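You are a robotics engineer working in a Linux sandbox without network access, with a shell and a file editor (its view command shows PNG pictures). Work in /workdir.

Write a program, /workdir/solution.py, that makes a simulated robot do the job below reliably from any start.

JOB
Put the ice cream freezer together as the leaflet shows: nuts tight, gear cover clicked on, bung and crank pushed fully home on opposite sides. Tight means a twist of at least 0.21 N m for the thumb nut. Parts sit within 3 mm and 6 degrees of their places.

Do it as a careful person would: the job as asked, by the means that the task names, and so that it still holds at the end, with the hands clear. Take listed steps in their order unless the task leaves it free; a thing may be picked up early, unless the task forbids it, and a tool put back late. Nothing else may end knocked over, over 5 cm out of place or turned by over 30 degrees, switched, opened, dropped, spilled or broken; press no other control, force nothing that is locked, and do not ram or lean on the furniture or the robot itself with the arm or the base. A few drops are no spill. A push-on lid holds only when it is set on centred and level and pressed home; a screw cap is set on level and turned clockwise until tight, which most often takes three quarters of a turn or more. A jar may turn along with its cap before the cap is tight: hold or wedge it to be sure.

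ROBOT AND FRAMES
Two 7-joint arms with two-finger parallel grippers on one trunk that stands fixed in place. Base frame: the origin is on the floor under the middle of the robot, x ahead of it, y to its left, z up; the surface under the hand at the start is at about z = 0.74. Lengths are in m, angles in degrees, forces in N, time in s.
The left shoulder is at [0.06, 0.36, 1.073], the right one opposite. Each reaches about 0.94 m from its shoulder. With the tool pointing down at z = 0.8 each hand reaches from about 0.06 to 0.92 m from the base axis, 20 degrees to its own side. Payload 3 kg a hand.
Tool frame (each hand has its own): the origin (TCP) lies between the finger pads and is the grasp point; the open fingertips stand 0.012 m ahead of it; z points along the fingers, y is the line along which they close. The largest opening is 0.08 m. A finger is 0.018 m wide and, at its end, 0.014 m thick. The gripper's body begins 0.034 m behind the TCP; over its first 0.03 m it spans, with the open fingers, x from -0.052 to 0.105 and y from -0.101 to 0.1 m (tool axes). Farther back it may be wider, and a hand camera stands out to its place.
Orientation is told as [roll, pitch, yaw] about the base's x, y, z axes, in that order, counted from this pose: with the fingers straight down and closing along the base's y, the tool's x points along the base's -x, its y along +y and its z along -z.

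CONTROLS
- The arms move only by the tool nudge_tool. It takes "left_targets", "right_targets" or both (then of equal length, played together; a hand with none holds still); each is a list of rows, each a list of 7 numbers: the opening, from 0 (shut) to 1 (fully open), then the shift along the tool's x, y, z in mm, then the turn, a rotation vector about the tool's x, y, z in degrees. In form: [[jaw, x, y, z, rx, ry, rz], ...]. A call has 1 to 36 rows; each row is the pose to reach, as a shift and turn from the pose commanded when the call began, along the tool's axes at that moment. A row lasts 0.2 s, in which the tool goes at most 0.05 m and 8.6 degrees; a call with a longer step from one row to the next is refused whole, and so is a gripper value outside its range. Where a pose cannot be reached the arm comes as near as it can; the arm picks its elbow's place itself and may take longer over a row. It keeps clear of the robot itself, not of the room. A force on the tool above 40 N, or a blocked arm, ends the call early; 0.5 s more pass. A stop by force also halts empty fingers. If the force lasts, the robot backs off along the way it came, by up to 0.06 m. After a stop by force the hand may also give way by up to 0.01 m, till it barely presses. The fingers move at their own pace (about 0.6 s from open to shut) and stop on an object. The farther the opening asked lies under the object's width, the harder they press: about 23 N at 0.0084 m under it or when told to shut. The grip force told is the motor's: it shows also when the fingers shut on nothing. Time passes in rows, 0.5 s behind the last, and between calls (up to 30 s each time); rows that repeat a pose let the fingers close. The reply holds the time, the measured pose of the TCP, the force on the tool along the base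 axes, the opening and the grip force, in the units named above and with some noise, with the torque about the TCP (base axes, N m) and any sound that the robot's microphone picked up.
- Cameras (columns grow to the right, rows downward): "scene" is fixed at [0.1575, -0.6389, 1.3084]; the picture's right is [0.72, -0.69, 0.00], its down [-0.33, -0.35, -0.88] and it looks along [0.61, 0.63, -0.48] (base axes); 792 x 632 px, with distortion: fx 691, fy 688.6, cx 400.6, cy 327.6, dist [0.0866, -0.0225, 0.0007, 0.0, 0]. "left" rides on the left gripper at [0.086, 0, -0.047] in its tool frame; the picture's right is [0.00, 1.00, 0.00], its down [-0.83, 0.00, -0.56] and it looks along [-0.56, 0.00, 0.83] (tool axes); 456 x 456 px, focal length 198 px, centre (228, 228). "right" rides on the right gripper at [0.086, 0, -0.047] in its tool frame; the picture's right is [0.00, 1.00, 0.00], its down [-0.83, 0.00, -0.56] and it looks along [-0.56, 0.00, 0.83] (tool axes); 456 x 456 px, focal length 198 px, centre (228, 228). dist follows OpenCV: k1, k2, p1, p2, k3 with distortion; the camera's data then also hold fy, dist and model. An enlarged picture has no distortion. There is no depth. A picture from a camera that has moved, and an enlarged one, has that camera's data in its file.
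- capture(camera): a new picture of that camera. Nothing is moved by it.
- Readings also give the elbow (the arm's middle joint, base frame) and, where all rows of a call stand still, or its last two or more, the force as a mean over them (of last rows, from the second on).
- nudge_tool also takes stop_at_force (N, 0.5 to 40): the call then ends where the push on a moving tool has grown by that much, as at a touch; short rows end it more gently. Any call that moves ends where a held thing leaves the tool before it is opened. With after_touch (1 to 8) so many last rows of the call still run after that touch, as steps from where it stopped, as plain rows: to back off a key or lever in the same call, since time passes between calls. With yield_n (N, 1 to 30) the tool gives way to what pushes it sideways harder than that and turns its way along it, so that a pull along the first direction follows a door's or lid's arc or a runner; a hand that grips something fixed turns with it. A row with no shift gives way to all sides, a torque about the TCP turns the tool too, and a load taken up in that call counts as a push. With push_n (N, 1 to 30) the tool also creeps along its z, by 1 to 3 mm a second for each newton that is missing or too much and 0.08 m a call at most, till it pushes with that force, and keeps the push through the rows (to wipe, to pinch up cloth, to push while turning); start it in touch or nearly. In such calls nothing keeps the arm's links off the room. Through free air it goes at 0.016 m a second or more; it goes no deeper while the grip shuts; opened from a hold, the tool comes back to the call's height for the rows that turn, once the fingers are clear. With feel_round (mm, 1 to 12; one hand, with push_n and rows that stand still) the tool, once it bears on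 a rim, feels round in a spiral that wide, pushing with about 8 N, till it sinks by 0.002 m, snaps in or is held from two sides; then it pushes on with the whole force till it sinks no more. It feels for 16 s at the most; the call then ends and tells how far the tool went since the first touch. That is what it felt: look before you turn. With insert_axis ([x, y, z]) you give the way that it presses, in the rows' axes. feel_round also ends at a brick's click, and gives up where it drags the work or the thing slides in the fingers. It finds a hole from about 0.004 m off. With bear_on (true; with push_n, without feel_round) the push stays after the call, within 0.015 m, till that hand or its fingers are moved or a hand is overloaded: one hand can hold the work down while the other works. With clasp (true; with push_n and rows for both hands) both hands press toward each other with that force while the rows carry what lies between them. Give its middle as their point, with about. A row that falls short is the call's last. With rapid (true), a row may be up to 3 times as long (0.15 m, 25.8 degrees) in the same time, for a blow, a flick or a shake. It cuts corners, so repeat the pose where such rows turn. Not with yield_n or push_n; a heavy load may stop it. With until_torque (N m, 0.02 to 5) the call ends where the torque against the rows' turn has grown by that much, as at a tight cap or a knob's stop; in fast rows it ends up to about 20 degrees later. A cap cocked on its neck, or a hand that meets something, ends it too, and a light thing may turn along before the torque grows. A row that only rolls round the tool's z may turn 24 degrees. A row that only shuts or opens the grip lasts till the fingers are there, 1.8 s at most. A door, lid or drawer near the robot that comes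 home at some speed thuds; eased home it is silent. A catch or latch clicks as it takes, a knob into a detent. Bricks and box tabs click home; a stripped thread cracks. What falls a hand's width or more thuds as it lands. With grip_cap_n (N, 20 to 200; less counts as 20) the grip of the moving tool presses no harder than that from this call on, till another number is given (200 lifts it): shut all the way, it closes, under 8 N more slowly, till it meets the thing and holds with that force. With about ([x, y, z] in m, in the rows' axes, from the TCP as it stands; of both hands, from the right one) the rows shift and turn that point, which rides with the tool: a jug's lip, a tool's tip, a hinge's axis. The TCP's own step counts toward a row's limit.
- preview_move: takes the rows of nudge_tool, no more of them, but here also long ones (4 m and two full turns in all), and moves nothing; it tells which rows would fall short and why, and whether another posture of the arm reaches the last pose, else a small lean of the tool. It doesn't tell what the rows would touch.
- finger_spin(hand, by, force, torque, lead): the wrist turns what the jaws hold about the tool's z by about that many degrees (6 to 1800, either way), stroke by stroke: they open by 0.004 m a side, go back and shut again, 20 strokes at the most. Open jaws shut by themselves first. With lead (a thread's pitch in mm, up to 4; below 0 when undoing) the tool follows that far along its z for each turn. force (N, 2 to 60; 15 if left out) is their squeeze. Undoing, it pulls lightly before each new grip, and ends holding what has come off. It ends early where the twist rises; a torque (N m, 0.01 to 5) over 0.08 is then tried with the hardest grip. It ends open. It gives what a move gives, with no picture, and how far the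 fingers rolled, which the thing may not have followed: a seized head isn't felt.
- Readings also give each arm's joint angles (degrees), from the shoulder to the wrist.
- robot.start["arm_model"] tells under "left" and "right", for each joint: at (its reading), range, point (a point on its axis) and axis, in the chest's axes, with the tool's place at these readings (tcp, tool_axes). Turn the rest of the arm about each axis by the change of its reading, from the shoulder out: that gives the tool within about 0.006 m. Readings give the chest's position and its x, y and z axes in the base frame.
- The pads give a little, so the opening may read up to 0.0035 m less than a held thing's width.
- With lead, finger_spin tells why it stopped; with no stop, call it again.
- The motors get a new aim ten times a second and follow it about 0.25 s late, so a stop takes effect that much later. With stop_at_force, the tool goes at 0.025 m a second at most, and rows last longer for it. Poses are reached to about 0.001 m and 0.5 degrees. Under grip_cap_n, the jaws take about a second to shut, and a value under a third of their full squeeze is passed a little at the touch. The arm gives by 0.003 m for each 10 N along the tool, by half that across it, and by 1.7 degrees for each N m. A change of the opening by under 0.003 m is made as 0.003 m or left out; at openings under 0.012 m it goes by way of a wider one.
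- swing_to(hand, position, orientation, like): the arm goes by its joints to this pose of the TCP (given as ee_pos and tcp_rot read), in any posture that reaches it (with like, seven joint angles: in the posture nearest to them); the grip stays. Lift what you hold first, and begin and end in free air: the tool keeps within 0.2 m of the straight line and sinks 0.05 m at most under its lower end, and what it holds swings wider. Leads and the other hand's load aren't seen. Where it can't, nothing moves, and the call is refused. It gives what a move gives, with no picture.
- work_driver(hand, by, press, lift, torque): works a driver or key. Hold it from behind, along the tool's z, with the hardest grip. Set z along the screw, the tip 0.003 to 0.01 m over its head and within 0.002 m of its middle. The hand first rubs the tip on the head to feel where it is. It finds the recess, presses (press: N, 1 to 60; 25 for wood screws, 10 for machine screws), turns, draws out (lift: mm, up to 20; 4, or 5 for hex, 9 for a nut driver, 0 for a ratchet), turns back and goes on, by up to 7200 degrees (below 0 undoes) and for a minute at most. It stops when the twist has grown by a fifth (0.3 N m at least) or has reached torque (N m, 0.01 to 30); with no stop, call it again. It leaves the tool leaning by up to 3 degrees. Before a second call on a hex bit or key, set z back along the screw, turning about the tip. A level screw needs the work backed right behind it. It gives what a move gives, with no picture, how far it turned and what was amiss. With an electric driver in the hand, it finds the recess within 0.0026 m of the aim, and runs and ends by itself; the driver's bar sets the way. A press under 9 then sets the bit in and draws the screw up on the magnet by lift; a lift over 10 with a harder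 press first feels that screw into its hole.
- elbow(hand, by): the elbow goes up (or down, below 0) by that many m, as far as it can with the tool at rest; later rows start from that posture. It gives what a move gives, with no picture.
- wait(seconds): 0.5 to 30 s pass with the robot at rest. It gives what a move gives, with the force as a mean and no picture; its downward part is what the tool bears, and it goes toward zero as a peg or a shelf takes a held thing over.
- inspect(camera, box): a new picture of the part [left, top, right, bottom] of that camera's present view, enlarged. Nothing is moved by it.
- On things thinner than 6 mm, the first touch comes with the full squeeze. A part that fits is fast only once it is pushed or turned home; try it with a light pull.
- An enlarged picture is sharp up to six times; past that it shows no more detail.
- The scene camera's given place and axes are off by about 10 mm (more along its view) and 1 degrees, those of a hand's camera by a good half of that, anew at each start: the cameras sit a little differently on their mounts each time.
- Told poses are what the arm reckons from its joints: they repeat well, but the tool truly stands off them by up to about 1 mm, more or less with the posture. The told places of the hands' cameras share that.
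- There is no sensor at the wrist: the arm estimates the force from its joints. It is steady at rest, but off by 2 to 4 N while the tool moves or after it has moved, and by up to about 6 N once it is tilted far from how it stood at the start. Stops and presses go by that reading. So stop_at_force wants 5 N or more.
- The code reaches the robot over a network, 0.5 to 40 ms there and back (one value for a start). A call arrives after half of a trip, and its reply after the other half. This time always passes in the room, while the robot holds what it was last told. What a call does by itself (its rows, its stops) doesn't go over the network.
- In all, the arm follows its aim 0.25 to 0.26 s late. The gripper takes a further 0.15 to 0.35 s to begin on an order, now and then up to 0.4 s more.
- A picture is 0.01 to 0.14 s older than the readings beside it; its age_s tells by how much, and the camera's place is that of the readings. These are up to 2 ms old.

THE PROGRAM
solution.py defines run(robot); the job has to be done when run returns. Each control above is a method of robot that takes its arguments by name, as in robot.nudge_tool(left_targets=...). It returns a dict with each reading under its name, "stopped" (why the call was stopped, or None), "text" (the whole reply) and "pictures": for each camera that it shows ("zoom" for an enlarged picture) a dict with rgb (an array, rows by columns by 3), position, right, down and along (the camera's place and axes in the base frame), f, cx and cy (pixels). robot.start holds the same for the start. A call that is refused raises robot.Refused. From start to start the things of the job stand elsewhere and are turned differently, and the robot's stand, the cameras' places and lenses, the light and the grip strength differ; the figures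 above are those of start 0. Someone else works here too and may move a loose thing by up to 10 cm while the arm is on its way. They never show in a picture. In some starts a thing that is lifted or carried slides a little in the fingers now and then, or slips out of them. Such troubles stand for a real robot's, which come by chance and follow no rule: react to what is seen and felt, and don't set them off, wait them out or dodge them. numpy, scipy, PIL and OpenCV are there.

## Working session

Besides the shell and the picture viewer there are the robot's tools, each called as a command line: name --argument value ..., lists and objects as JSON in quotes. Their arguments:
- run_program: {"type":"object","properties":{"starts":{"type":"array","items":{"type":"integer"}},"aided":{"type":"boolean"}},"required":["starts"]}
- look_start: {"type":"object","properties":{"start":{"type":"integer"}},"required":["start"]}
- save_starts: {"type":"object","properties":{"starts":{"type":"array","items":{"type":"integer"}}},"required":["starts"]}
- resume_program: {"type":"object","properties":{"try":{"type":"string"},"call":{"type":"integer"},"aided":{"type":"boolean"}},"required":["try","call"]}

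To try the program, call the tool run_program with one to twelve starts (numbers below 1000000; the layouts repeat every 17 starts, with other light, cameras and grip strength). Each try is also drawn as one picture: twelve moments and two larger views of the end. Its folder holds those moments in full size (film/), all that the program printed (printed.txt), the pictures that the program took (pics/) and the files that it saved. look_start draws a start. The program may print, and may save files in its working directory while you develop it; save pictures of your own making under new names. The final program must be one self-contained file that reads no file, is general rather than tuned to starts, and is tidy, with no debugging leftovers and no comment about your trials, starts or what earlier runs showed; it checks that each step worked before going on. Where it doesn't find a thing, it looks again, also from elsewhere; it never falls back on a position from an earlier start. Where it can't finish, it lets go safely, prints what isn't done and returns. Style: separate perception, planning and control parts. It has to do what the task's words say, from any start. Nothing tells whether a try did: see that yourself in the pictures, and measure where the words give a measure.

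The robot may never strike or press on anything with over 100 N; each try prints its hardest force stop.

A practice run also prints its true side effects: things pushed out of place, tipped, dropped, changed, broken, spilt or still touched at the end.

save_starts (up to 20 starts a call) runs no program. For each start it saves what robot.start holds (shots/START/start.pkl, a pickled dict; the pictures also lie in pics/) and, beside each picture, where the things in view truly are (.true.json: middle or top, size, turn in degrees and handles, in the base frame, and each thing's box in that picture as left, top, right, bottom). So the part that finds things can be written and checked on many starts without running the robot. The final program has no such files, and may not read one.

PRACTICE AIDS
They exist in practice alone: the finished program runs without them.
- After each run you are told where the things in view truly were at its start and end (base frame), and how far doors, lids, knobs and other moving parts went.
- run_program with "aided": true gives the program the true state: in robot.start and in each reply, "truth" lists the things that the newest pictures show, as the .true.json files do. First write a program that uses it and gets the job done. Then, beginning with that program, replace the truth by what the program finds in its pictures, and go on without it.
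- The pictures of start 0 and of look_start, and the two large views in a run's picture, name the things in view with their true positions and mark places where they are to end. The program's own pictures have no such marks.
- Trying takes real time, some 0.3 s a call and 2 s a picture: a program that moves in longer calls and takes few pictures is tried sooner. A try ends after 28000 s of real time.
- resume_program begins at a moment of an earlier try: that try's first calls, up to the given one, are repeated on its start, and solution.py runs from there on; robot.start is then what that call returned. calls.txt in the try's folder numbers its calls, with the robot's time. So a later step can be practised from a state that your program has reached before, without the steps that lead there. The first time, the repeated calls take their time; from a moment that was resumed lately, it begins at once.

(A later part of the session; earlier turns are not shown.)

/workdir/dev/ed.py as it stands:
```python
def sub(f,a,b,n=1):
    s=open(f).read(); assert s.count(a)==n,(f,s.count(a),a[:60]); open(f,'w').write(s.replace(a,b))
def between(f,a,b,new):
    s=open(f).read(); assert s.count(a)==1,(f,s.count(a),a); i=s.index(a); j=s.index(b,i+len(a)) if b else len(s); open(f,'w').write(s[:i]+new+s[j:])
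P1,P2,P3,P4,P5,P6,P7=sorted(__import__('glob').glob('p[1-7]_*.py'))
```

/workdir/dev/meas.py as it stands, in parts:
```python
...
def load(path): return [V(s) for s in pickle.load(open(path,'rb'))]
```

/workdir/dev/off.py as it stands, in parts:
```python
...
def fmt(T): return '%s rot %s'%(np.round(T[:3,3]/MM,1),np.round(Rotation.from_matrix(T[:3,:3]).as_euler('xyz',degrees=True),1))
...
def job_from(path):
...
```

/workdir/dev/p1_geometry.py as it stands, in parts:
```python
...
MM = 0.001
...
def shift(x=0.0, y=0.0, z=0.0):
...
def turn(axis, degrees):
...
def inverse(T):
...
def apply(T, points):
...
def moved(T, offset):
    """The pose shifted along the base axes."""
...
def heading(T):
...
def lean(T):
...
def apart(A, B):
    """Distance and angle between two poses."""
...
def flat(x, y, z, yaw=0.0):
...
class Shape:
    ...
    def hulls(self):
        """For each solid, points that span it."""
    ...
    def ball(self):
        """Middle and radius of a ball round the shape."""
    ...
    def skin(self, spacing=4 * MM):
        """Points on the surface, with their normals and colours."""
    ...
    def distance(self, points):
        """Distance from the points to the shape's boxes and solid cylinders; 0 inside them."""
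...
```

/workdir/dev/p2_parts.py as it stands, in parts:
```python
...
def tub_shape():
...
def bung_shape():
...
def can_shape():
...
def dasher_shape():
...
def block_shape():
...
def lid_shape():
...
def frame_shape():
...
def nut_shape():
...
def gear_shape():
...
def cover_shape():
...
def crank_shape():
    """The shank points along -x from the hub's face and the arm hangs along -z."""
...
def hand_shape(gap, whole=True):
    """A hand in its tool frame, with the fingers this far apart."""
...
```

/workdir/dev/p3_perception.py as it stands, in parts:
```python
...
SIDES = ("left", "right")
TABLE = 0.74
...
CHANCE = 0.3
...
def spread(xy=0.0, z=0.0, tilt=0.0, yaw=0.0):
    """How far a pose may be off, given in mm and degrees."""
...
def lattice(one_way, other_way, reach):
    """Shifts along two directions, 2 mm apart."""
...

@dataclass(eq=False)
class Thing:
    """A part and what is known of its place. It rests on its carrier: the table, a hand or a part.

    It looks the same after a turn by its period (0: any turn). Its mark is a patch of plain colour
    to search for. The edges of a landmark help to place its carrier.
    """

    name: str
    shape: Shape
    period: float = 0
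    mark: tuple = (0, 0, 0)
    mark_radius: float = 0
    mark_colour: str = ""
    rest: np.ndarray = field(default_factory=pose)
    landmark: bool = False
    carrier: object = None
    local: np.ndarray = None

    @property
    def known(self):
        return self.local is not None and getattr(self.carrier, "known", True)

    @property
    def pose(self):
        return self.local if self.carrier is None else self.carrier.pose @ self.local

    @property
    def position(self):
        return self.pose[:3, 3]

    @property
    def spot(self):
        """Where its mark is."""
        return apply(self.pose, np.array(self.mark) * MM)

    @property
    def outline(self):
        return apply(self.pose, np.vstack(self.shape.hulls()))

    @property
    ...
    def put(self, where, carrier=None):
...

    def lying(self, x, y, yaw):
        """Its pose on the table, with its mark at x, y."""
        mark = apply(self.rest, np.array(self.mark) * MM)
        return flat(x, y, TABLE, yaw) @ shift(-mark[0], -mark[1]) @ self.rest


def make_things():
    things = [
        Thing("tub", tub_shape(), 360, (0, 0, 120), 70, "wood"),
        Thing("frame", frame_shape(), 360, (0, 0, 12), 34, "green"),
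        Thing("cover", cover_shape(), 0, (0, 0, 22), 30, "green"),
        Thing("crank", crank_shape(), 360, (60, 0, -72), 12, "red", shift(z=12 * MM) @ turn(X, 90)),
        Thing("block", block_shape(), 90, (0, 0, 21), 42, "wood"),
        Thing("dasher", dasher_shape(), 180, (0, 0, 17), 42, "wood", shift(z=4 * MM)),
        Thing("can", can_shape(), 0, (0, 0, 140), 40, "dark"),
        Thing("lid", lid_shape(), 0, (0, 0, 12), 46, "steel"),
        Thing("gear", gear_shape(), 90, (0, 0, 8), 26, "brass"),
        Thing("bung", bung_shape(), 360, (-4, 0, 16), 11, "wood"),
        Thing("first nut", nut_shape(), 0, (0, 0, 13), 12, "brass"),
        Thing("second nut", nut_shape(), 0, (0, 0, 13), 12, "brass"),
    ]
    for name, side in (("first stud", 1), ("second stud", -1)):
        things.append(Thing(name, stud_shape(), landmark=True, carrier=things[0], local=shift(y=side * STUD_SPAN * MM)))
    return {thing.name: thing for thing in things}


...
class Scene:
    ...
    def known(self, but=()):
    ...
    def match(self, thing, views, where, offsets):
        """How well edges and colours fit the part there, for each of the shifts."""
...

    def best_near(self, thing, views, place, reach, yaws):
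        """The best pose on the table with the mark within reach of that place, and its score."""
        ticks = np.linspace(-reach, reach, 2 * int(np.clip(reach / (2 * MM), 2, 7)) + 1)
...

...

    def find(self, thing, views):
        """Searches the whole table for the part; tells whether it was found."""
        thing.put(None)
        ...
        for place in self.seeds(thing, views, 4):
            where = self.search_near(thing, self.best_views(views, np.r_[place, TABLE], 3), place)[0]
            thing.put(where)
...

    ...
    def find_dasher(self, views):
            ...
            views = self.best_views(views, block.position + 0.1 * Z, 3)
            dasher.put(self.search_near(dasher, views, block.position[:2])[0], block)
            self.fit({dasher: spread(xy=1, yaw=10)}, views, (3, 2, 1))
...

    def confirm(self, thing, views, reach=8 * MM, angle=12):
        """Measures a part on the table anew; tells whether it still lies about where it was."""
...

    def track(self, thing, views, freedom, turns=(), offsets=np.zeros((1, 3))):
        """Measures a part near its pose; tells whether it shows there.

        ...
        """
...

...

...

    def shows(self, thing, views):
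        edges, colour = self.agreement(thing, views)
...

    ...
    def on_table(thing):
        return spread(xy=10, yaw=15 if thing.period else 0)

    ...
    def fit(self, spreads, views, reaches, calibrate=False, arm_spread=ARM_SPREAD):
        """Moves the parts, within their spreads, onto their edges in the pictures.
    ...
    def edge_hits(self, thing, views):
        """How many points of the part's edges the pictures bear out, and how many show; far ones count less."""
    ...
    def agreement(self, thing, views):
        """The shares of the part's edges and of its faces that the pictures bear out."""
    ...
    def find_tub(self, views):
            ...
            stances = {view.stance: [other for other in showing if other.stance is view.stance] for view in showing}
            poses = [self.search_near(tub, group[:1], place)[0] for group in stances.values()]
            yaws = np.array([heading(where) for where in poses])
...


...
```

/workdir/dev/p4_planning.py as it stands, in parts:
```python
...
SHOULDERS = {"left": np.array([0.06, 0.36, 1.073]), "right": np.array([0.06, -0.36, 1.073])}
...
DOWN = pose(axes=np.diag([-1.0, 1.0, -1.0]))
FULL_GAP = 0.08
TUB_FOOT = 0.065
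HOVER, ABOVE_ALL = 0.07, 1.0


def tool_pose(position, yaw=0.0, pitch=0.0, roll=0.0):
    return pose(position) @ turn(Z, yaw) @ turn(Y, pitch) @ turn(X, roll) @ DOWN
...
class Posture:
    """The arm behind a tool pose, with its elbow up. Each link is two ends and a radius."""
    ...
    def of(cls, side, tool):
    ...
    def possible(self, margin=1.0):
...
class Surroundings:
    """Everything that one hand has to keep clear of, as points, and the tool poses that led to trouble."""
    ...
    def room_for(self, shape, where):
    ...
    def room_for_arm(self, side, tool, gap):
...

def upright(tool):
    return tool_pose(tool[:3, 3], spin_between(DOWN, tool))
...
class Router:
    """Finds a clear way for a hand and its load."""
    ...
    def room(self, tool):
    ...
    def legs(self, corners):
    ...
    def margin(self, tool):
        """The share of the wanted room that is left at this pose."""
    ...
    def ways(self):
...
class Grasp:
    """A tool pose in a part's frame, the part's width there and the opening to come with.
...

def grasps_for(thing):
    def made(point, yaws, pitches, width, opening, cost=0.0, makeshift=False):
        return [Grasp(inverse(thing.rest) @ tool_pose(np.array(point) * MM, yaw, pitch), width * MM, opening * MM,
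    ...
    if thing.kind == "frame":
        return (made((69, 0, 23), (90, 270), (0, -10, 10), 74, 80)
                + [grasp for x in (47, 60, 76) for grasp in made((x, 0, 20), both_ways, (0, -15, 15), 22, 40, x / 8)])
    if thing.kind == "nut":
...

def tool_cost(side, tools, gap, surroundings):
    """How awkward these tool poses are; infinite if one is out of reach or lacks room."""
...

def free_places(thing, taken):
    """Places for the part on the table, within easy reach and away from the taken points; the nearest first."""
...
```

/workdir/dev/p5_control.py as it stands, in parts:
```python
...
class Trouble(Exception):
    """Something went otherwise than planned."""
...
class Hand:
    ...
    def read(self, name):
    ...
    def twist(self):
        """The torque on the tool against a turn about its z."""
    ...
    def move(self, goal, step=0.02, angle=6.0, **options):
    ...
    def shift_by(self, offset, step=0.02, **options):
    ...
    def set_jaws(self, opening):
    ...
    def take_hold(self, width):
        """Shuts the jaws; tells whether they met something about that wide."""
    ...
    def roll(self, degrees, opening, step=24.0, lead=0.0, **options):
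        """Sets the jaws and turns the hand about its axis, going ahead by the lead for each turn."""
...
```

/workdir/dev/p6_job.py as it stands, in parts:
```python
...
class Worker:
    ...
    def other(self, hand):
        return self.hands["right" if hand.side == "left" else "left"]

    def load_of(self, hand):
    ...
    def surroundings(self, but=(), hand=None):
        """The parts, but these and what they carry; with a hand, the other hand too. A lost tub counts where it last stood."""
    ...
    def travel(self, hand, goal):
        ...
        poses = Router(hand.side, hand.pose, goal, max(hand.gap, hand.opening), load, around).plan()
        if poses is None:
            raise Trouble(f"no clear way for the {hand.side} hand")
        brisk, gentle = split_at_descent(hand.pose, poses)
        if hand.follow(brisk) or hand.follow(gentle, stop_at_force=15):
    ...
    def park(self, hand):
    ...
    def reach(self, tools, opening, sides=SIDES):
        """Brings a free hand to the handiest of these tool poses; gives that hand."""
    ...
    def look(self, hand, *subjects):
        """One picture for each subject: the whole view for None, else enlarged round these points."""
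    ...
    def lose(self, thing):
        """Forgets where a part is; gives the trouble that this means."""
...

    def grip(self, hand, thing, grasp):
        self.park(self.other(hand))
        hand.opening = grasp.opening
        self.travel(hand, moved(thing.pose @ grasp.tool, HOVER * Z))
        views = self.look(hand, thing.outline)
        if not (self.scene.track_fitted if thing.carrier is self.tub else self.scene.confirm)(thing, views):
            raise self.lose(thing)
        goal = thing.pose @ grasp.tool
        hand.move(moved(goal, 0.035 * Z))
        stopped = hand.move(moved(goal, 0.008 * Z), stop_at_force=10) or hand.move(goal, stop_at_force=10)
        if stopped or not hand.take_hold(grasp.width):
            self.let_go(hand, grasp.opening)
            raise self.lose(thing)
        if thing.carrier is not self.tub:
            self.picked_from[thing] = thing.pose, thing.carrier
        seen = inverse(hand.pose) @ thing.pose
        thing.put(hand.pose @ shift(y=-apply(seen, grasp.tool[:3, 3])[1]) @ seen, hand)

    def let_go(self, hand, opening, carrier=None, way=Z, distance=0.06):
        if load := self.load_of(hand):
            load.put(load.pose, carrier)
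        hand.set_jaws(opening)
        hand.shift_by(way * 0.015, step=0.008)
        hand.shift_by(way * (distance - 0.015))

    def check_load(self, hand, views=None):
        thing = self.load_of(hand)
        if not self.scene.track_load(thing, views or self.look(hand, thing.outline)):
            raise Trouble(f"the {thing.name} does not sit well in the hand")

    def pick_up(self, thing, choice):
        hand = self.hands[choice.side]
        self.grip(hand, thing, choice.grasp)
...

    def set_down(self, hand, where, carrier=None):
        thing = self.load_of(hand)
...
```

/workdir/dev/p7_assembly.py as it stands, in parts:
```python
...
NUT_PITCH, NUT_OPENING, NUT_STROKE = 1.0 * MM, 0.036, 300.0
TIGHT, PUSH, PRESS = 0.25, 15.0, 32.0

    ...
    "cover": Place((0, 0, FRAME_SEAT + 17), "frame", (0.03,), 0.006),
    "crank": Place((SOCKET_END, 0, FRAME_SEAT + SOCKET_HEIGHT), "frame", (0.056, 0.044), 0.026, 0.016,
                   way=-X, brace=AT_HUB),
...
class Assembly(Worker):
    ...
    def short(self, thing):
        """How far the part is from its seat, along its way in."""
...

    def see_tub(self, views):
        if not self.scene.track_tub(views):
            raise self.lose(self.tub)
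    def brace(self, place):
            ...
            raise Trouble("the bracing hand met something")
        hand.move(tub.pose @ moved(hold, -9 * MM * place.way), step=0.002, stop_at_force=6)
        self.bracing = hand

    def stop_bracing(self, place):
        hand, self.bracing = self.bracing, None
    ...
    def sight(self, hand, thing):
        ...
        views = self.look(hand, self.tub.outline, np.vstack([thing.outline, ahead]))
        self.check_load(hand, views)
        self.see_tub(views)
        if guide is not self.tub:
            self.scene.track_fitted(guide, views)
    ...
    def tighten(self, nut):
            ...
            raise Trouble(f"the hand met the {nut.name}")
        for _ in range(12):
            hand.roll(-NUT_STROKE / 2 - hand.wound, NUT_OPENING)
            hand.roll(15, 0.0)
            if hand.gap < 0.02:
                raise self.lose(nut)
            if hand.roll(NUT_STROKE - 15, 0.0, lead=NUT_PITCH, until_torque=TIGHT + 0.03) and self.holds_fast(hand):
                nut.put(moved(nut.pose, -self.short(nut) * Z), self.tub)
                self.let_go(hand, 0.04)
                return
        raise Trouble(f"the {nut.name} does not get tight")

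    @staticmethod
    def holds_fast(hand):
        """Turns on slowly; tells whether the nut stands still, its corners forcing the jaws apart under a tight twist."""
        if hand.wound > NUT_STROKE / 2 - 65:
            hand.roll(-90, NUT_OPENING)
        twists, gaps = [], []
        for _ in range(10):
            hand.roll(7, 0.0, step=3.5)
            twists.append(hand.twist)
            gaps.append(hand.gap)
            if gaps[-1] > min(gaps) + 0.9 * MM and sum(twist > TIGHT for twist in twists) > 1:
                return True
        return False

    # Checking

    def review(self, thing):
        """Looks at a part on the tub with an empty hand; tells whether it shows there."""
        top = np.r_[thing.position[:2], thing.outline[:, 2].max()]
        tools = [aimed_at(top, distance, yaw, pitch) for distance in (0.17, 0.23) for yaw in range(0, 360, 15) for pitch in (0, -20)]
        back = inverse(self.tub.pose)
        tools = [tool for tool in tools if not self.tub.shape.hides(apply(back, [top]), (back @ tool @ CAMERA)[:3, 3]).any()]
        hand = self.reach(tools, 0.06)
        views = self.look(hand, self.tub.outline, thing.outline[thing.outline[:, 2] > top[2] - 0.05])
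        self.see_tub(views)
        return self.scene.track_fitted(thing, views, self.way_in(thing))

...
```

View /tmp/a.png

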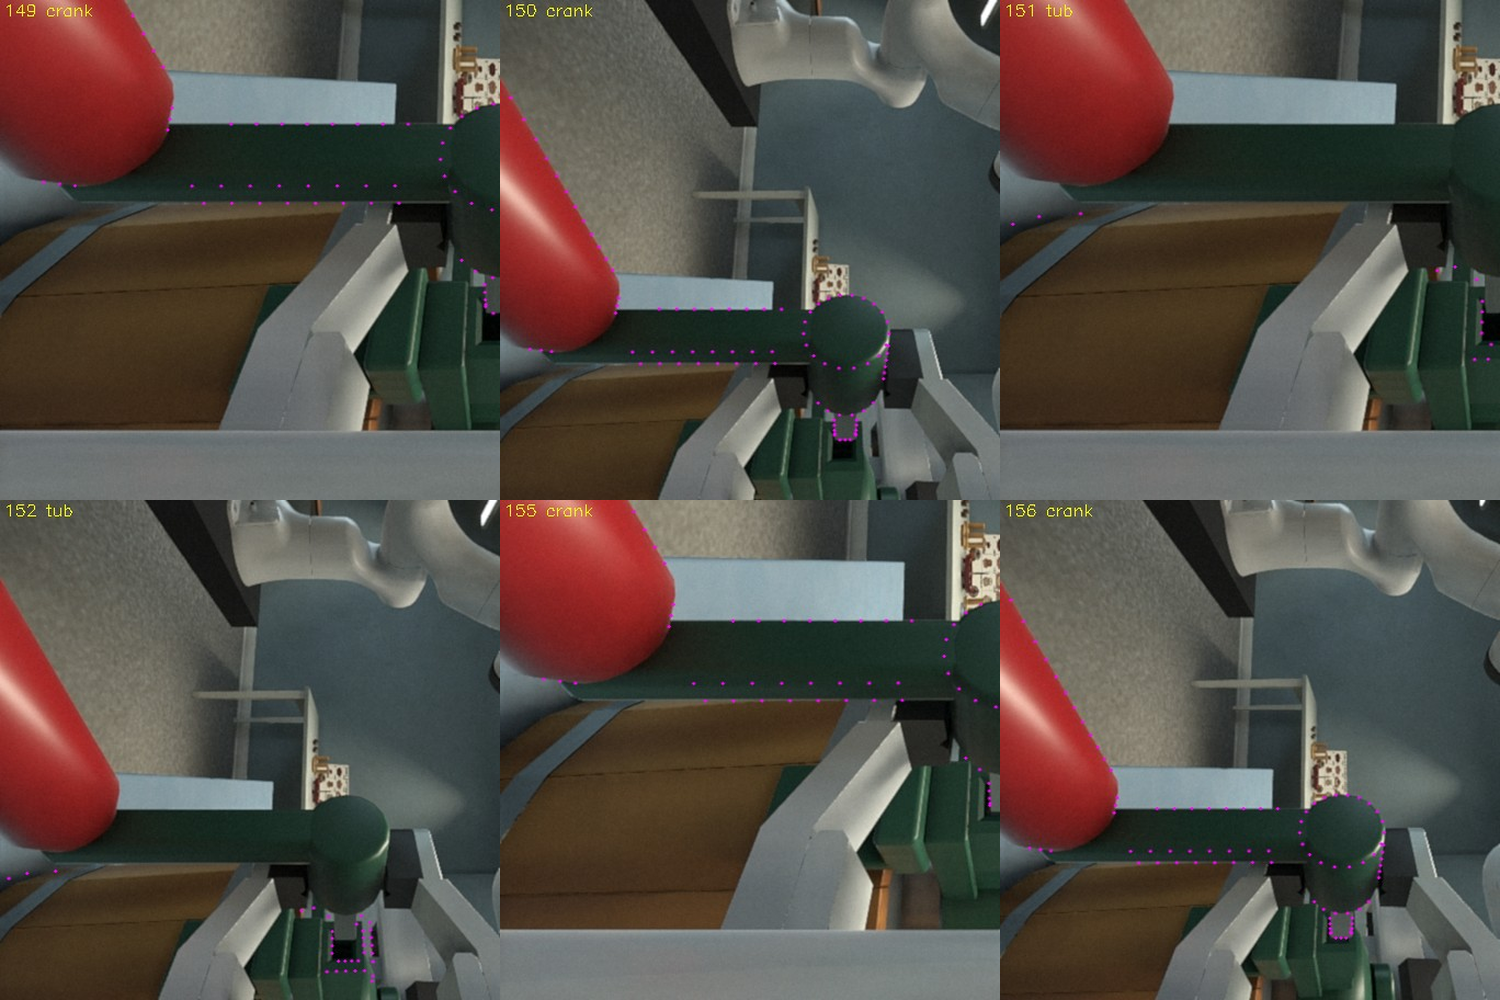

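```bash
cd /workdir/dev; export OMP_NUM_THREADS=1; cat off.py load.py; cat > d1.py <<'E'
exec(open('off.py').read())
J=job_from('../runs/033_start54/ck_bung_84.pkl')
for t in J.scene.known(): print(t.name,fmt(t.pose))
h=J.hands['left']; print(fmt(h.pose))
goal=pose((.6107,.2198,.756+HOVER),Rotation.from_euler('xyz',[-180,-20,-15],degrees=True).as_matrix())
R=Router('left',h.pose,goal,.048,None,J.surroundings([],h))
print(R.ends,R.least_bend,Posture.of('left',goal))
for i,c in enumerate(R.ways()):
    ms=[(R.margin(t),t) for t in itertools.chain(*R.legs(c))]
    m,t=min(ms,key=lambda x:x[0]); p=Posture.of('left',t)
    print(i,len(c),round(m,2),fmt(t),round(R.room(t)/MM),round(p.bend),round(p.roll),round(p.swivel))
    if i>14: break
E
python3 d1.py
```

```text
exec(open('load.py').read())
import pickle,time
np.set_printoptions(suppress=True,linewidth=200)
def fmt(T): return '%s rot %s'%(np.round(T[:3,3]/MM,1),np.round(Rotation.from_matrix(T[:3,:3]).as_euler('xyz',degrees=True),1))
class R:
    Refused=Exception
def job_from(path):
    st=pickle.load(open(path,'rb')); r=R(); r.start=dict(st['reading'])
    job=(globals().get('Assembly') or Worker)(r); sc=job.scene
    for n,(l,c) in st['things'].items(): sc[n].local=l; sc[n].carrier=job.hands.get(c) or sc.things.get(c)
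    sc.mounts=st['mounts']; sc.table_colours=st['tc']
    for s,h in job.hands.items(): h.opening=st['op'][s]
    sc['frame'].landmark='frame' not in st.get('to_do',['frame']); job.to_do=list(st.get('to_do',[]))
    return job
import glob,os
D=os.path.dirname(os.path.abspath(__file__))
for _f in sorted(glob.glob(D+'/p[0-9]_*.py')): exec(compile(open(_f).read(),_f,'exec'))
tub [695.1  76.7 740. ] rot [  0.   -0.  -61.8]
frame [ 774.9 -114.9  740. ] rot [ -0.  -0. -90.]
cover [ 866.9 -292.1  740. ] rot [-0. -0. -0.]
crank [ 631.4 -227.   752. ] rot [  90.     0.  -113.4]
block [788.9 439.7 740. ] rot [ 0.  -0.  27.4]
dasher [789.  439.7 744. ] rot [ -0.   -0.  117.1]
can [799.1 301.  740. ] rot [-0.  0. -0.]
lid [628.3 340.3 740. ] rot [ 0. -0.  0.]
gear [620.5 471.5 740. ] rot [ 0.   0.  83.8]
bung [570.8 216.1 740. ] rot [ -0.   0. -85.]
first nut [ 630.5 -139.5  740. ] rot [ 0. -0. -0.]
second nut [610.7 219.8 740. ] rot [ 0.  0. -0.]
first stud [786.8 125.8 740. ] rot [  0.   -0.  -61.8]
second stud [603.4  27.6 740. ] rot [  0.   -0.  -61.8]
[656.1 147.3 999.6] rot [-180.     0.4 -151.9]
[(array([0.6561, 0.1473, 0.9996]), 0.04), (array([0.6107, 0.2198, 0.826 ]), 0.016194834048425765)] 12.239449145409068 Posture(links=[(array([0.54231422, 0.23812391, 1.02051637]), array([0.54922949, 0.15104299, 1.0311508 ]), 0.06), (array([0.54922949, 0.15104299, 1.0311508 ]), array([0.33781123, 0.24134279, 1.34964743]), 0.065), (array([0.62447556, 0.16014434, 1.05674756]), array([0.44419389, 0.22683525, 1.29359936]), 0.07)], slack=np.float64(0.1857710223934549), swivel=np.float64(-9.957481587118904), bend=np.float64(16.23944914540907), roll=np.float64(114.30891323425817))
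0 2 0.0 [623.7 199.1 875.6] rot [180.  -14.2 -54.1] 31 23 167 22
1 4 0.0 [613.9 214.7 875.4] rot [180.  -18.6   0.7] 6 11 -97 -22
2 6 0.0 [610.7 219.8 866. ] rot [180. -16. -15.] 18 11 -137 1
3 4 0.0 [612.3 217.3 909.3] rot [180.  -19.3  -7.2] 36 12 -118 -10
4 6 0.0 [610.7 219.8 906. ] rot [180. -20. -15.] 40 10 -137 1
5 4 0.0 [610.7 219.8 834. ] rot [180. -20. -39.] 6 11 141 35
6 6 0.0 [610.7 219.8 834. ] rot [180. -20. -39.] 6 11 141 35
7 4 0.0 [610.7 219.8 836.7] rot [180. -20. -39.] 9 11 143 36
8 6 0.0 [610.7 219.8 836.7] rot [180. -20. -39.] 9 11 143 36
9 4 0.0 [610.7 219.8 839.3] rot [180. -20. -39.] 11 11 145 36
10 6 0.0 [610.7 219.8 839.3] rot [180. -20. -39.] 11 11 145 36
11 4 0.0 [610.7 219.8 842. ] rot [180. -20. -39.] 14 11 147 36
12 6 0.0 [610.7 219.8 842. ] rot [180. -20. -39.] 14 11 147 36
13 4 0.0 [610.7 219.8 844.7] rot [180. -20. -39.] 16 11 149 36
14 6 0.0 [610.7 219.8 844.7] rot [180. -20. -39.] 16 11 149 36
15 4 0.0 [610.7 219.8 847.3] rot [180. -20. -39.] 19 11 150 36
```

```bash
cd /workdir/dev; mkdir -p old/v33; cp p[1-7]_*.py old/v33/; python3 - <<'E'
from ed import *
# --- tracking: bounded jumps
between(P3,'    def track(self, thing, views, freedom','    def shows(self','''    def track(self, thing, views, freedom, turns=(), offsets=np.zeros((1, 3)), enough=0.85):
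        """Measures a part near its pose; tells whether it shows there.

        Where too few of its edges fit, the best of these other poses and shifts take over if they fit clearly better.
        """
        def refit(where):
            thing.put(where, thing.carrier)
            self.fit({thing: freedom}, views, (3, 2, 1, 0.6), arm_spread=1e-6)
            hits, count = self.edge_hits(thing, views)
            return hits - CHANCE * count, hits > enough * count > 0, thing.pose

        before = thing.pose
        support, sure, best = refit(before)
        if turns and not sure:
            support = 1.12 * max(support, 0) + 3
            scores = np.array([self.match(thing, views, where, offsets) for where in turns])
            for i in np.argsort(-scores.max(1))[:3]:
                other, sure, where = refit(moved(turns[i], offsets[scores[i].argmax()]))
                if other > support:
                    support, best = other, where
        thing.put(best, thing.carrier)
        if not self.shows(thing, views):
            thing.put(before, thing.carrier)
            return False
        return True

    def track_tub(self, views, reach):
        """Measures the tub, which may have slid that far."""
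        tub = self["tub"]
        tub.put(tub.lying(*tub.position[:2], tub.yaw))
        if not reach:
            return self.track(tub, views, spread(xy=1.5, z=1, tilt=0.3, yaw=0.7))
        turns = [tub.pose @ turn(Z, angle) for angle in np.linspace(-500, 500, 9) * reach]
        return self.track(tub, views, spread(xy=3, z=1, tilt=0.3, yaw=2), turns, lattice(X, Y, reach), 0.8)

    def track_load(self, thing, views):
        """Measures how a part sits between the fingers, where it may have slid or swung."""
        tool = thing.carrier.pose
        turns = [tool @ turn(Y, angle) @ thing.local for angle in range(-30, 31, 6)]
        freedom = spread(xy=(1.5, 0.5), z=1.0, tilt=(1.0, 3.0), yaw=2.0)
        return self.track(thing, views, freedom, turns, lattice(tool[:3, 0], tool[:3, 2], 12 * MM))

    def track_fitted(self, thing, views, way=None):
        """Measures a part on the tub: across its seat and, if its way in is given, along that."""
        freedom = spread(xy=1.5, z=0.3, yaw=3 if thing.period else 0)
        if way is None:
            return self.track(thing, views, freedom)
        freedom[:3] += 2 * MM * abs(way)
        turns = [thing.pose @ turn(Z, angle) for angle in (range(-42, 45, 6) if 0 < thing.period < 360 else [0])]
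        across = lattice(*np.linalg.svd([way])[2][1:], 2 * MM)
        return self.track(thing, views, freedom, turns, np.vstack([across + depth * MM * way for depth in np.arange(-30, 3, 1.5)]))

''')
sub(P7,'''    def see_tub(self, views):
        if not self.scene.track_tub(views):''','''    def see_tub(self, views, reach=24 * MM):
        if not self.scene.track_tub(views, reach):''')
sub(P7,'''step=0.002, stop_at_force=6)
        self.bracing = hand
''','''step=0.002, stop_at_force=6)
        self.see_tub(self.look(hand, tub.outline), 8 * MM)
        self.bracing = hand
''')
sub(P7,'''        self.check_load(hand, views)
        self.see_tub(views)
''','''        self.check_load(hand, views)
        self.see_tub(views, 0 if self.bracing else 8 * MM)
''')
sub(P7,'(0.056, 0.044), 0.026, 0.016','(0.056, 0.044), 0.021, 0.016')
# --- tightening
between(P7,'        for _ in range(12):\n            hand.roll(-NUT_STROKE','    # Checking','''        for _ in range(12):
            hand.roll(-NUT_STROKE / 2 - hand.wound, NUT_OPENING)
            hand.roll(15, NUT_OPENING)
            hand.set_jaws(0.0)
            if (gap := hand.gap) < 0.02:
                raise self.lose(nut)
            stopped = hand.roll(NUT_STROKE - 15, 0.0, lead=NUT_PITCH, until_torque=TIGHT)
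            if (stopped or abs(hand.gap - gap) > 0.4 * MM) and self.holds_fast(hand):
                nut.put(moved(nut.pose, -self.short(nut) * Z), self.tub)
                self.let_go(hand, 0.04)
                return
        raise Trouble(f"the {nut.name} does not get tight")

    @staticmethod
    def holds_fast(hand):
        """Turns on slowly; tells whether the nut stands still, so that its corners force the jaws apart."""
        if hand.wound > NUT_STROKE / 2 - 65:
            hand.roll(-90, NUT_OPENING)
        gaps = []
        for _ in range(10):
            hand.roll(7, 0.0, step=3.5)
            gaps.append(hand.gap)
            if gaps[-1] > min(gaps) + 0.9 * MM:
                return True
        return False

    def square_dasher(self):
        """Shuts the jaws on the dasher's square, which turns it back in line with the tub."""
        dasher = self.scene["dasher"]
        self.review(dasher)
        dasher.put(self.tub.pose @ flat(*dasher.local[:3, 3], 90 * round(heading(dasher.local) / 90)), self.tub)
        hand = self.reach([tool_pose(apply(dasher.pose, 0.21 * Z), heading(dasher.pose) + angle) for angle in range(0, 360, 90)], 0.022)
        if hand.shift_by(-0.022 * Z, step=0.004, stop_at_force=10) or not hand.take_hold(7 * MM):
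            raise Trouble("the dasher could not be turned in line")
        self.let_go(hand, 0.022)

''')
sub(P7,'TIGHT, PUSH, PRESS = 0.25, 15.0, 32.0','TIGHT, PUSH, PRESS = 0.28, 15.0, 32.0')
between(P5,'    @property\n    def twist(self):','    @property\n    def wound','')
# --- unroutable goals are shunned
sub(P6,'''        if poses is None:
            raise''','''        if poses is None:
            self.shunned.append(goal)
            raise''')
sub(P4,'''        return (made((69, 0, 23), (90, 270), (0, -10, 10), 74, 80)
                + [grasp for x in (47, 60, 76) for grasp in made((x, 0, 20), both_ways, (0, -15, 15), 22, 40, x / 8)])''','''        return [grasp for x in (47, 60, 76) for grasp in made((x, 0, 20), both_ways, (0, -15, 15), 22, 40, (x - 47) / 8)]''')
E
grep -n "tub \[0\.[456]" ../runs/03[23]*/log.txt | cut -c1-150 | head -30
```

```text
../runs/032_start43/log.txt:77:#  agree tub [0.69 0.88]   [804.6  85.  740. ] rot [ -0.   -0.  -96.6] v13
../runs/032_start43/log.txt:134:#  agree tub [0.64 0.92]   [703.   65.5 740. ] rot [  0.    0.  -60.5] v30
../runs/032_start44/log.txt:144:#  agree tub [0.62 0.84]   [706.6  56.1 740. ] rot [ -0.    0.  -64.1] v32
../runs/032_start44/log.txt:267:#  agree tub [0.4  0.88] NO  [676.4  60.1 740.1] rot [   0.    -0.  -133.3] v78
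../runs/032_start44/log.txt:279:#  agree tub [0.48 0.77] NO  [677.3  61.9 740.7] rot [  -0.1   -0.1 -133.3] v82
../runs/032_start44/log.txt:290:#  agree tub [0.56 0.7 ]   [664.4  47.1 742.5] rot [  -0.    -0.5 -133.1] v86
../runs/032_start44/log.txt:308:#  agree tub [0.49 0.8 ] NO  [678.4  60.5 740.1] rot [   0.3   -0.2 -133.2] v94
../runs/032_start44/log.txt:350:#  agree tub [0.48 0.52] NO  [681.4  59.4 740.8] rot [   0.1   -0.2 -136.9] v103
../runs/032_start50/log.txt:58:#  agree tub [0.63 0.89]   [801.1  76.8 740. ] rot [ -0.    0.  -94.8] v10
../runs/032_start50/log.txt:115:#  agree tub [0.66 0.85]   [707.2  60.5 740. ] rot [  0.    0.  -62.1] v27
../runs/032_start50/log.txt:124:#  agree tub [0.6  0.81]   [671.2  52.6 740. ] rot [   0.    -0.  -134.1] v28
../runs/033_start44/log.txt:91:#  agree tub [0.58 0.85]   [699.   86.6 740. ] rot [  0.   -0.  -54.2] v15
../runs/033_start44/log.txt:152:#  agree tub [0.61 0.81]   [706.1  56.1 740. ] rot [ -0.    0.  -63.2] v32
../runs/033_start44/log.txt:545:#  agree tub [0.68 0.85]   [665.7  33.2 739.8] rot [   0.    -0.5 -134.7] v151
../runs/033_start50/log.txt:61:#  agree tub [0.64 0.89]   [801.3  76.4 740. ] rot [  0.   -0.  -94.9] v10
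../runs/033_start50/log.txt:122:#  agree tub [0.58 0.89]   [702.   60.8 740. ] rot [  0.    0.  -61.6] v27
../runs/033_start53/log.txt:148:#  agree tub [0.69 0.85]   [668.2  59.1 740. ] rot [   0.    -0.  -127.1] v31
../runs/033_start53/log.txt:376:#  agree tub [0.54 0.74]   [667.7  25.9 740.7] rot [   0.1    0.2 -143.6] v98
../runs/033_start53/log.txt:395:#  agree tub [0.69 0.8 ]   [674.1  49.5 740. ] rot [   0.     0.  -135.2] v107
../runs/033_start54/log.txt:88:#  agree tub [0.64 0.86]   [695.1  76.7 740. ] rot [  0.   -0.  -61.8] v14
../runs/033_start55/log.txt:60:#  agree tub [0.66 0.88]   [771.5 110.9 740. ] rot [  0.   -0.  -81.9] v10
../runs/033_start55/log.txt:120:#  agree tub [0.65 0.83]   [702.  57. 740.] rot [ -0.    0.  -61.5] v27
../runs/033_start56/log.txt:85:#  agree tub [0.68 0.91]   [802.4  81.7 740. ] rot [  0.   -0.  -80.9] v14
../runs/033_start56/log.txt:146:#  agree tub [0.62 0.85]   [704.9  59.6 740. ] rot [ -0.    0.  -61.9] v31
```

```bash
cd /workdir/dev; python3 - <<'E'
from ed import *
sub(P7,'''        dasher = self.scene["dasher"]
        self.review(dasher)
''','''        dasher = self.scene["dasher"]
''')
sub(P3,'''        return self.track(tub, views, spread(xy=3, z=1, tilt=0.3, yaw=2), turns, lattice(X, Y, reach), 0.8)
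''','''        freedom = spread(xy=3, z=1, tilt=0.3, yaw=2)
        return self.track(tub, views, freedom, turns, lattice(X, Y, reach), 0.8) and self.agreement(tub, views)[0] > 0.58
''')
# --- rests
sub(P3,'''    to search for. The edges of a landmark help to place its carrier.
''','''    to search for. It usually lies in its rest; after a fall it may lie turned by one of its tumbles.
    The edges of a landmark help to place its carrier.
''')
sub(P3,'''    rest: np.ndarray = field(default_factory=pose)
    landmark''','''    tumbles: tuple = ()
    rest: np.ndarray = field(default_factory=pose)
    landmark''')
between(P3,'    @property\n    def holder(self):','    @property\n    def kind','''    @property
    def rests(self):
        corners = np.vstack(self.shape.hulls())
        return [self.rest] + [moved(turned, -apply(turned, corners)[:, 2].min() * Z) for turned in self.tumbles]

    @property
    def tumbled(self):
        """Whether it lies loose, but not in its usual rest on the table."""
        base = self.pose @ inverse(self.rest)
        return self.carrier is None and (lean(base) > 4 or abs(base[2, 3] - TABLE) > 3 * MM)

    @property
    def holder(self):
        """The side of the hand that holds it, if any."""
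        return getattr(self.carrier, "side", None)

''')
between(P3,'    def lying(self, x, y, yaw):','    for name, side in (("first stud"','''    def lying(self, x, y, yaw, rest=None):
        """Its pose on the table, with its mark at x, y."""
        rest = self.rest if rest is None else rest
        mark = apply(rest, np.array(self.mark) * MM)
        return flat(x, y, TABLE, yaw) @ shift(-mark[0], -mark[1]) @ rest


def make_things():
    def tipped(*angles, spins=(0,)):
        return tuple(turn(Y, angle) @ turn(Z, spin) for angle in angles for spin in spins)

    things = [
        Thing("tub", tub_shape(), 360, (0, 0, 120), 70, "wood"),
        Thing("frame", frame_shape(), 360, (0, 0, 12), 34, "green", tipped(176)),
        Thing("cover", cover_shape(), 0, (0, 0, 22), 30, "green", tipped(128, 180)),
        Thing("crank", crank_shape(), 360, (60, 0, -72), 12, "red", (turn(X, -90),), shift(z=12 * MM) @ turn(X, 90)),
        Thing("block", block_shape(), 90, (0, 0, 21), 42, "wood"),
        Thing("dasher", dasher_shape(), 180, (0, 0, 66), 30, "wood", tipped(90, spins=range(0, 180, 30)), shift(z=4 * MM)),
        Thing("can", can_shape(), 0, (0, 0, 140), 40, "dark", tipped(90)),
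        Thing("lid", lid_shape(), 0, (0, 0, 12), 46, "steel", tipped(155, 180)),
        Thing("gear", gear_shape(), 90, (0, 0, 8), 26, "brass", tipped(133, spins=(0, 45)) + tipped(180)),
        Thing("bung", bung_shape(), 360, (-4, 0, 16), 11, "wood", tipped(-90)),
        Thing("first nut", nut_shape(), 0, (0, 0, 13), 12, "brass", tipped(90, 180)),
        Thing("second nut", nut_shape(), 0, (0, 0, 13), 12, "brass", tipped(90, 180)),
    ]
''')
between(P3,'    def best_near(self','    def find(self, thing, views):','''    def best_near(self, thing, views, place, reach, yaws, rest=None):
        """The best place and yaw on the table for the part, with its mark within reach of that place."""
        ticks = np.linspace(-reach, reach, 2 * int(np.clip(reach / (2.5 * MM), 2, 16)) + 1)
        offsets = np.array([(x, y, 0) for x in ticks for y in ticks])
        scores = np.array([self.match(thing, views, thing.lying(*place, yaw, rest), offsets) for yaw in yaws])
        i, k = np.unravel_index(scores.argmax(), scores.shape)
        return place + offsets[k, :2], yaws[i]

    def search_near(self, thing, views, place, reach=10 * MM, rest=None):
        period = thing.period if rest is None or abs(rest[2, 2]) > 0.99 else 360
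        reach = max(0.5 * thing.mark_radius * MM, reach)
        place, yaw = self.best_near(thing, views, place, reach, np.arange(0, period or 1, 10), rest)
        place, yaw = self.best_near(thing, views, place, 6 * MM, yaw + np.arange(-6, 7, 2) if period else [0], rest)
        return thing.lying(*place, yaw, rest)

''')
s=open(P3).read()
s=s.replace('np.r_[place, TABLE], 3), place)[0]','np.r_[place, TABLE], 3), place)').replace('block.position[:2])[0], block)','block.position[:2]), block)').replace('group[:1], place)[0] for group','group[:1], place) for group')
open(P3,'w').write(s)
between(P3,'    def confirm(self','    def track(self','''    def identify(self, thing, views, place):
        """Finds out from close pictures whether and how the part lies near that place."""
        found = []
        for rest in thing.rests:
            thing.put(self.search_near(thing, views, place, 0.5 * thing.shape.ball()[1], rest))
            self.fit({thing: spread(xy=10, z=6, tilt=8, yaw=15)}, views, (4, 3, 2, 1.5, 1, 0.7))
            hits, count = self.edge_hits(thing, views)
            found.append((hits - 0.55 * count, thing.pose))
        thing.put(max(found, key=lambda option: option[0])[1])
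        if not thing.tumbled:
            thing.put(thing.lying(*thing.spot[:2], thing.yaw))
        if not self.shows(thing, views):
            thing.put(None)
        return thing.known

    def confirm(self, thing, views, reach=8 * MM, angle=12):
        """Measures a part on the table anew; tells whether it still lies about where it was."""
        before, rest = thing.pose, moved(thing.pose, -TABLE * Z)
        yaws = np.arange(-angle, angle + 1, 4) if thing.period or thing.tumbled else [0]
        place, yaw = self.best_near(thing, views, thing.spot[:2], reach, yaws, rest)
        thing.put(thing.lying(*place, yaw, rest), thing.carrier)
        self.fit({thing: self.on_table(thing)}, views, (4, 2.5, 1.5, 0.8), arm_spread=1e-6)
        if not self.shows(thing, views):
            thing.put(before, thing.carrier)
            return False
        return True

''')
sub(P3,'return spread(xy=10, yaw=15 if thing.period else 0)','return spread(xy=10, yaw=15 if thing.period or thing.tumbled else 0)')

# --- planning
sub(P4,'''def upright(tool):''','''def way_out(tool):
    """The way in which the open hand leaves a part: straight up, or backwards if the hand lies rather flat."""
    return Z if lean(tool @ DOWN) < 43 else -tool[:3, 2]


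def upright(tool):''')
sub(P4,'def grasps_for(thing):\n','def usual_grasps(thing):\n')
sub(P4,'''def tool_cost(side, tools''','''def pinches(thing):
    """Where the jaws can shut on the part: poses with y across it, each with the part's width there and an opening."""
    def made(point, width, opening, turns):
        return [(turned @ pose(np.array(point) * MM), width * MM, opening * MM) for turned in turns]

    anyway = [turn(Z, angle) for angle in range(0, 360, 15)]
    return {
        "bung": made((-9, 0, 0), 20, 36, [shift(z=10 * MM) @ turn(X, angle) for angle in (0, 90)]),
        "can": made((0, 45.2, 130), 4, 20, anyway),
        "dasher": made((0, 0, 135), 9, 26, anyway[:12]) + made((0, 0, 156), 9, 26, anyway[:12]),
        "lid": made((0, 49, 3), 5, 20, anyway) + made((0, 0, 23), 30, 46, anyway[:12]),
        "frame": made((78, 0, 12), 22, 38, anyway[:1]) + made((95, 0, 12), 22, 38, anyway[:1]),
        "nut": made((0, 0, 9), 27, 42, anyway[:12]),
        "gear": made((0, 0, 2), 57, 72, anyway[:12]) + made((0, 0, 17), 19.2, 34, anyway[:12:6]),
        "cover": made((0, 0, 9), 74, 80, anyway[:12]) + made((0, 0, 36), 24, 40, anyway[:12]),
        "crank": made((48, -72, 0), 24, 40, [turn(X, 90)]) + made((10, 0, 0), 24, 40, [turn(X, 90)]),
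    }[thing.kind]


def stays_off(shape, tool, gap):
    """Whether the hand, at this pose in the part's frame, touches the part with its pads at most."""
    return hand_shape(round(gap + 4 * MM, 3)).distance(apply(inverse(tool), shape.skin(6 * MM)[0])).min() > MM


def above_table(tool, gap):
    return apply(tool, np.vstack(hand_shape(gap).hulls()))[:, 2].min() > TABLE + 1.5 * MM


def grasps_at(thing, where):
    """All the grasps that the part allows when it lies like that."""
    found = []
    for pinch, width, opening in pinches(thing):
        if abs((where @ pinch)[2, 1]) > 0.18:
            continue
        for pitch, flip in itertools.product(range(0, 360, 15), (0, 180)):
            for depth in (0, 4, 8):
                tool = pinch @ turn(Y, pitch) @ turn(Z, flip) @ shift(z=-depth * MM)
                if not above_table(where @ tool, opening):
                    continue
                ways = where[:3, :3].T @ way_out(where @ tool), -tool[:3, 2]
                if stays_off(thing.shape, tool, width) and all(
                        stays_off(thing.shape, moved(tool, distance * way), opening) for way in ways for distance in (0.012, 0.03)):
                    cost = depth / 8 + lean(where @ tool @ DOWN) / 60 + 5 * abs((where @ pinch)[2, 1]) + 10 * max(width - 0.05, 0)
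                    found.append(Grasp(tool, width, opening, cost, thing.kind != "dasher"))
                    break
    return found


def grasps_for(thing):
    return grasps_at(thing, thing.pose) if thing.tumbled else usual_grasps(thing)


def tool_cost(side, tools''')
between(P4,'@dataclass\nclass Choice:','def free_places','''@dataclass
class Choice:
    """A hand and a grasp that bring a part to a goal, and the tool poses on its first and last stretch."""

    side: str
    grasp: Grasp
    goal: np.ndarray
    cost: float
    tools: list

    def blocked_by(self, shape, where):
        surroundings = Surroundings([(shape, where)])
        return min(surroundings.room_for_arm(self.side, tool, self.grasp.opening) for tool in self.tools) < 0.012


def stretch(tool, approach=None):
    """Poses on the hand's way to this one: with a load along the approach, without one along its way out."""
    approach = HOVER * way_out(tool) if approach is None else approach
    return [moved(tool, share * approach) for share in (0, 1, 0.5)]


class GraspPlanner:
    """Chooses among a part's grasps in given surroundings."""

    def __init__(self, grasps, surroundings, sides=SIDES):
        self.grasps, self.surroundings, self.sides, self.costs = grasps, surroundings, sides, {}

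    def cost(self, side, tools, gap):
        key = side, *np.round(np.r_[tools[0][:3].ravel(), tools[1][:3, 3], gap], 3)
        if key not in self.costs:
            self.costs[key] = tool_cost(side, tools, gap, self.surroundings)
        return self.costs[key]

    def choose(self, start, goals, approach=0.04 * Z):
        """The best way to bring the part from the start (None: anywhere) to one of the goals; None if there is none."""
        best, least = None, np.inf
        for side, grasp in itertools.product(self.sides, self.grasps if goals else []):
            tool = (goals[0] if start is None else start) @ grasp.tool
            base, first = grasp.cost + 3 * abs(tool[1, 3] - SHOULDERS[side][1]), []
            if base < least and start is not None:
                base += self.cost(side, first := stretch(tool), grasp.opening)
            for goal in goals if base < least else []:
                last = stretch(goal @ grasp.tool, approach)
                total = base + apart(tool, last[0])[1] / 300
                if total < least and (total := total + self.cost(side, last, grasp.width + 0.012)) < least:
                    best, least = Choice(side, grasp, goal, total, first + last), total
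        return best

    def access(self, where):
        """The best way to take the part where it is."""
        return self.choose(where, [where])


def other_side(side):
    return SIDES[1 - SIDES.index(side)]


@dataclass
class Handover:
    """How one hand picks up a part, where it holds it out, and how the other hand takes it."""

    pick: Choice
    meeting: np.ndarray
    grasp: Grasp


def hands_fit(giving, taking):
    """Whether two hands can hold a part at once, and come and go along their axes."""
    for still, moving in ((giving, taking), (taking, giving)):
        holder = Surroundings([(hand_shape(round(still.width, 3)), still.tool)])
        for gap, back in itertools.product((moving.width, min(moving.width + PASSING_PLAY, FULL_GAP)), (0, 0.015, 0.04)):
            if holder.room_for(hand_shape(round(gap, 3)), moving.tool @ shift(z=-back)) < 4 * MM:
                return False
    return True


def meeting_for(pick, taking, surroundings):
    """The best pose in which to hold the part out to the other hand; None if there is none."""
    grasps, options = {pick.side: pick.grasp, other_side(pick.side): taking}, []
    for yaw, pitch, roll in itertools.product(range(0, 360, 30), (30, 50, 70, 90), range(0, 360, 30)):
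        turned = tool_pose((0, 0, 0), yaw, pitch) @ turn(Z, roll) @ inverse(pick.grasp.tool)
        left, right = ((turned @ grasps[side].tool)[:3, 2] for side in SIDES)
        if right[1] - left[1] < 0.7 or max(left[2], right[2]) > 0.2:
            continue
        for point in MEETING_POINTS:
            arms = [Posture.of(side, pose(point) @ turned @ grasps[side].tool) for side in SIDES]
            if all(arm.possible(2) for arm in arms):
                options.append((sum(arm.strain + (arm.swivel / 90) ** 2 for arm in arms) + 5 * point[2], pose(point) @ turned))
    for _, where in sorted(options, key=lambda option: option[0]):
        ways = {side: stretch(where @ grasp.tool, -HOVER * (where @ grasp.tool)[:3, 2]) for side, grasp in grasps.items()}
        if min(surroundings.room_for_arm(side, tool, FULL_GAP) for side in SIDES for tool in ways[side]) > 0.025:
            if np.isfinite(sum(tool_cost(side, ways[side], FULL_GAP, surroundings) for side in SIDES)):
                return where
    return None


def plan_handover(where, giving, taking, surroundings):
    """Finds one of the first grasps to pick the part up with and one of the second to take it over with."""
    picks = [GraspPlanner([grasp], surroundings, [side]).access(where) for grasp in giving for side in SIDES]
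    pairs = [(pick.cost + grasp.cost + 2 * pick.grasp.tool[:3, 2] @ grasp.tool[:3, 2], pick, grasp)
             for pick in filter(None, picks) for grasp in taking]
    fitting = ((pick, grasp) for _, pick, grasp in sorted(pairs, key=lambda pair: pair[0])[:3000] if hands_fit(pick.grasp, grasp))
    for pick, grasp in itertools.islice(fitting, 20):
        if (meeting := meeting_for(pick, grasp, surroundings)) is not None:
            return Handover(pick, meeting, grasp)
    return None


''')
sub(P4,'HOVER, ABOVE_ALL = 0.07, 1.0\n','''HOVER, ABOVE_ALL = 0.07, 1.0
PASSING_PLAY = 0.014
MEETING_POINTS = [(0.63, y, z) for y in (-0.2, 0.04, 0.28) for z in (0.94, 1.02, 1.1)]
''')

# --- skills
sub(P6,'return self.hands["right" if hand.side == "left" else "left"]','return self.hands[other_side(hand.side)]')
between(P6,'    def grip(self, hand, thing, grasp):','    def check_load','''    def grip(self, hand, thing, grasp):
        self.park(self.other(hand))
        hand.opening, out = grasp.opening, way_out(thing.pose @ grasp.tool)
        self.travel(hand, moved(thing.pose @ grasp.tool, HOVER * out))
        views = self.look(hand, thing.outline)
        if not (self.scene.track_fitted if thing.carrier is self.tub else self.scene.confirm)(thing, views):
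            raise self.lose(thing)
        hand.move(moved(thing.pose @ grasp.tool, 0.035 * out))
        self.picked_from[thing] = thing.pose, thing.carrier
        if not self.close_in(hand, thing, grasp, out):
            raise self.lose(thing)

    def close_in(self, hand, thing, grasp, out):
        """Goes the last bit to the part and shuts the jaws; tells whether they hold it, and backs off if not."""
        goal, opening = thing.pose @ grasp.tool, hand.opening
        stopped = hand.move(moved(goal, 0.008 * out), stop_at_force=10) or hand.move(goal, stop_at_force=10)
        if stopped or not hand.take_hold(grasp.width):
            self.let_go(hand, opening, way=out)
            return False
        seen = inverse(hand.pose) @ thing.pose
        thing.put(hand.pose @ shift(y=-apply(seen, grasp.tool[:3, 3])[1]) @ seen, hand)
        return True

    def let_go(self, hand, opening, carrier=None, way=None, distance=0.06):
        if load := self.load_of(hand):
            load.put(load.pose, carrier)
        way = way_out(hand.pose) if way is None else way
        hand.set_jaws(opening)
        hand.shift_by(way * 0.015, step=0.008)
        hand.shift_by(way * (distance - 0.015))

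''')
sub(P6,'''    def set_down(self, hand, where''','''    def hand_over(self, thing, handover):
        """Picks the part up with one hand and passes it to the other; gives that one."""
        giver, grasp = self.pick_up(thing, handover.pick), handover.grasp
        taker = self.other(giver)
        self.travel(giver, handover.meeting @ inverse(thing.local))
        taker.opening = min(grasp.width + PASSING_PLAY, FULL_GAP)
        self.travel(taker, thing.pose @ grasp.tool @ shift(z=-HOVER))
        self.check_load(giver, self.look(taker, thing.outline))
        taker.move(thing.pose @ grasp.tool @ shift(z=-0.035))
        if not self.close_in(taker, thing, grasp, -taker.pose[:3, 2]):
            raise Trouble(f"the {thing.name} could not be passed on")
        self.let_go(giver, giver.gap + PASSING_PLAY, way=-giver.pose[:3, 2], distance=0.09)
        self.park(giver)
        self.check_load(taker)
        return taker

    def set_down(self, hand, where''')
s=open(P7).read()
print(s.count('grasps_for'))
E
grep -n "grasps_for\|picked_from\|track_fitted" p[567]*.py | cut -c1-170
```

```text
4
p6_job.py:21:        self.last_seen, self.picked_from, self.shunned = {}, {}, []
p6_job.py:138:        if not (self.scene.track_fitted if thing.carrier is self.tub else self.scene.confirm)(thing, views):
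p6_job.py:141:        self.picked_from[thing] = thing.pose, thing.carrier
p6_job.py:219:            options = [(cost(side, grasp), side, grasp) for side in SIDES for grasp in grasps_for(tub)]
p6_job.py:252:                self.set_down(hand, *self.picked_from[load])
p7_assembly.py:79:        grasps = [grasp for grasp in grasps_for(thing) if not grasp.makeshift]
p7_assembly.py:192:        fitting, planner = self.foresee(thing), GraspPlanner(grasps_for(thing), self.surroundings([thing]))
p7_assembly.py:227:                planner = GraspPlanner(grasps_for(thing), Surroundings(self.solids([thing], goal)))
p7_assembly.py:249:            return GraspPlanner(grasps_for(thing), around).access(thing.pose)
p7_assembly.py:302:            self.scene.track_fitted(guide, views)
p7_assembly.py:382:        if not self.scene.track_fitted(nut, self.look(hand, nut.outline), -Z):
p7_assembly.py:441:        return self.scene.track_fitted(thing, views, self.way_in(thing))
```

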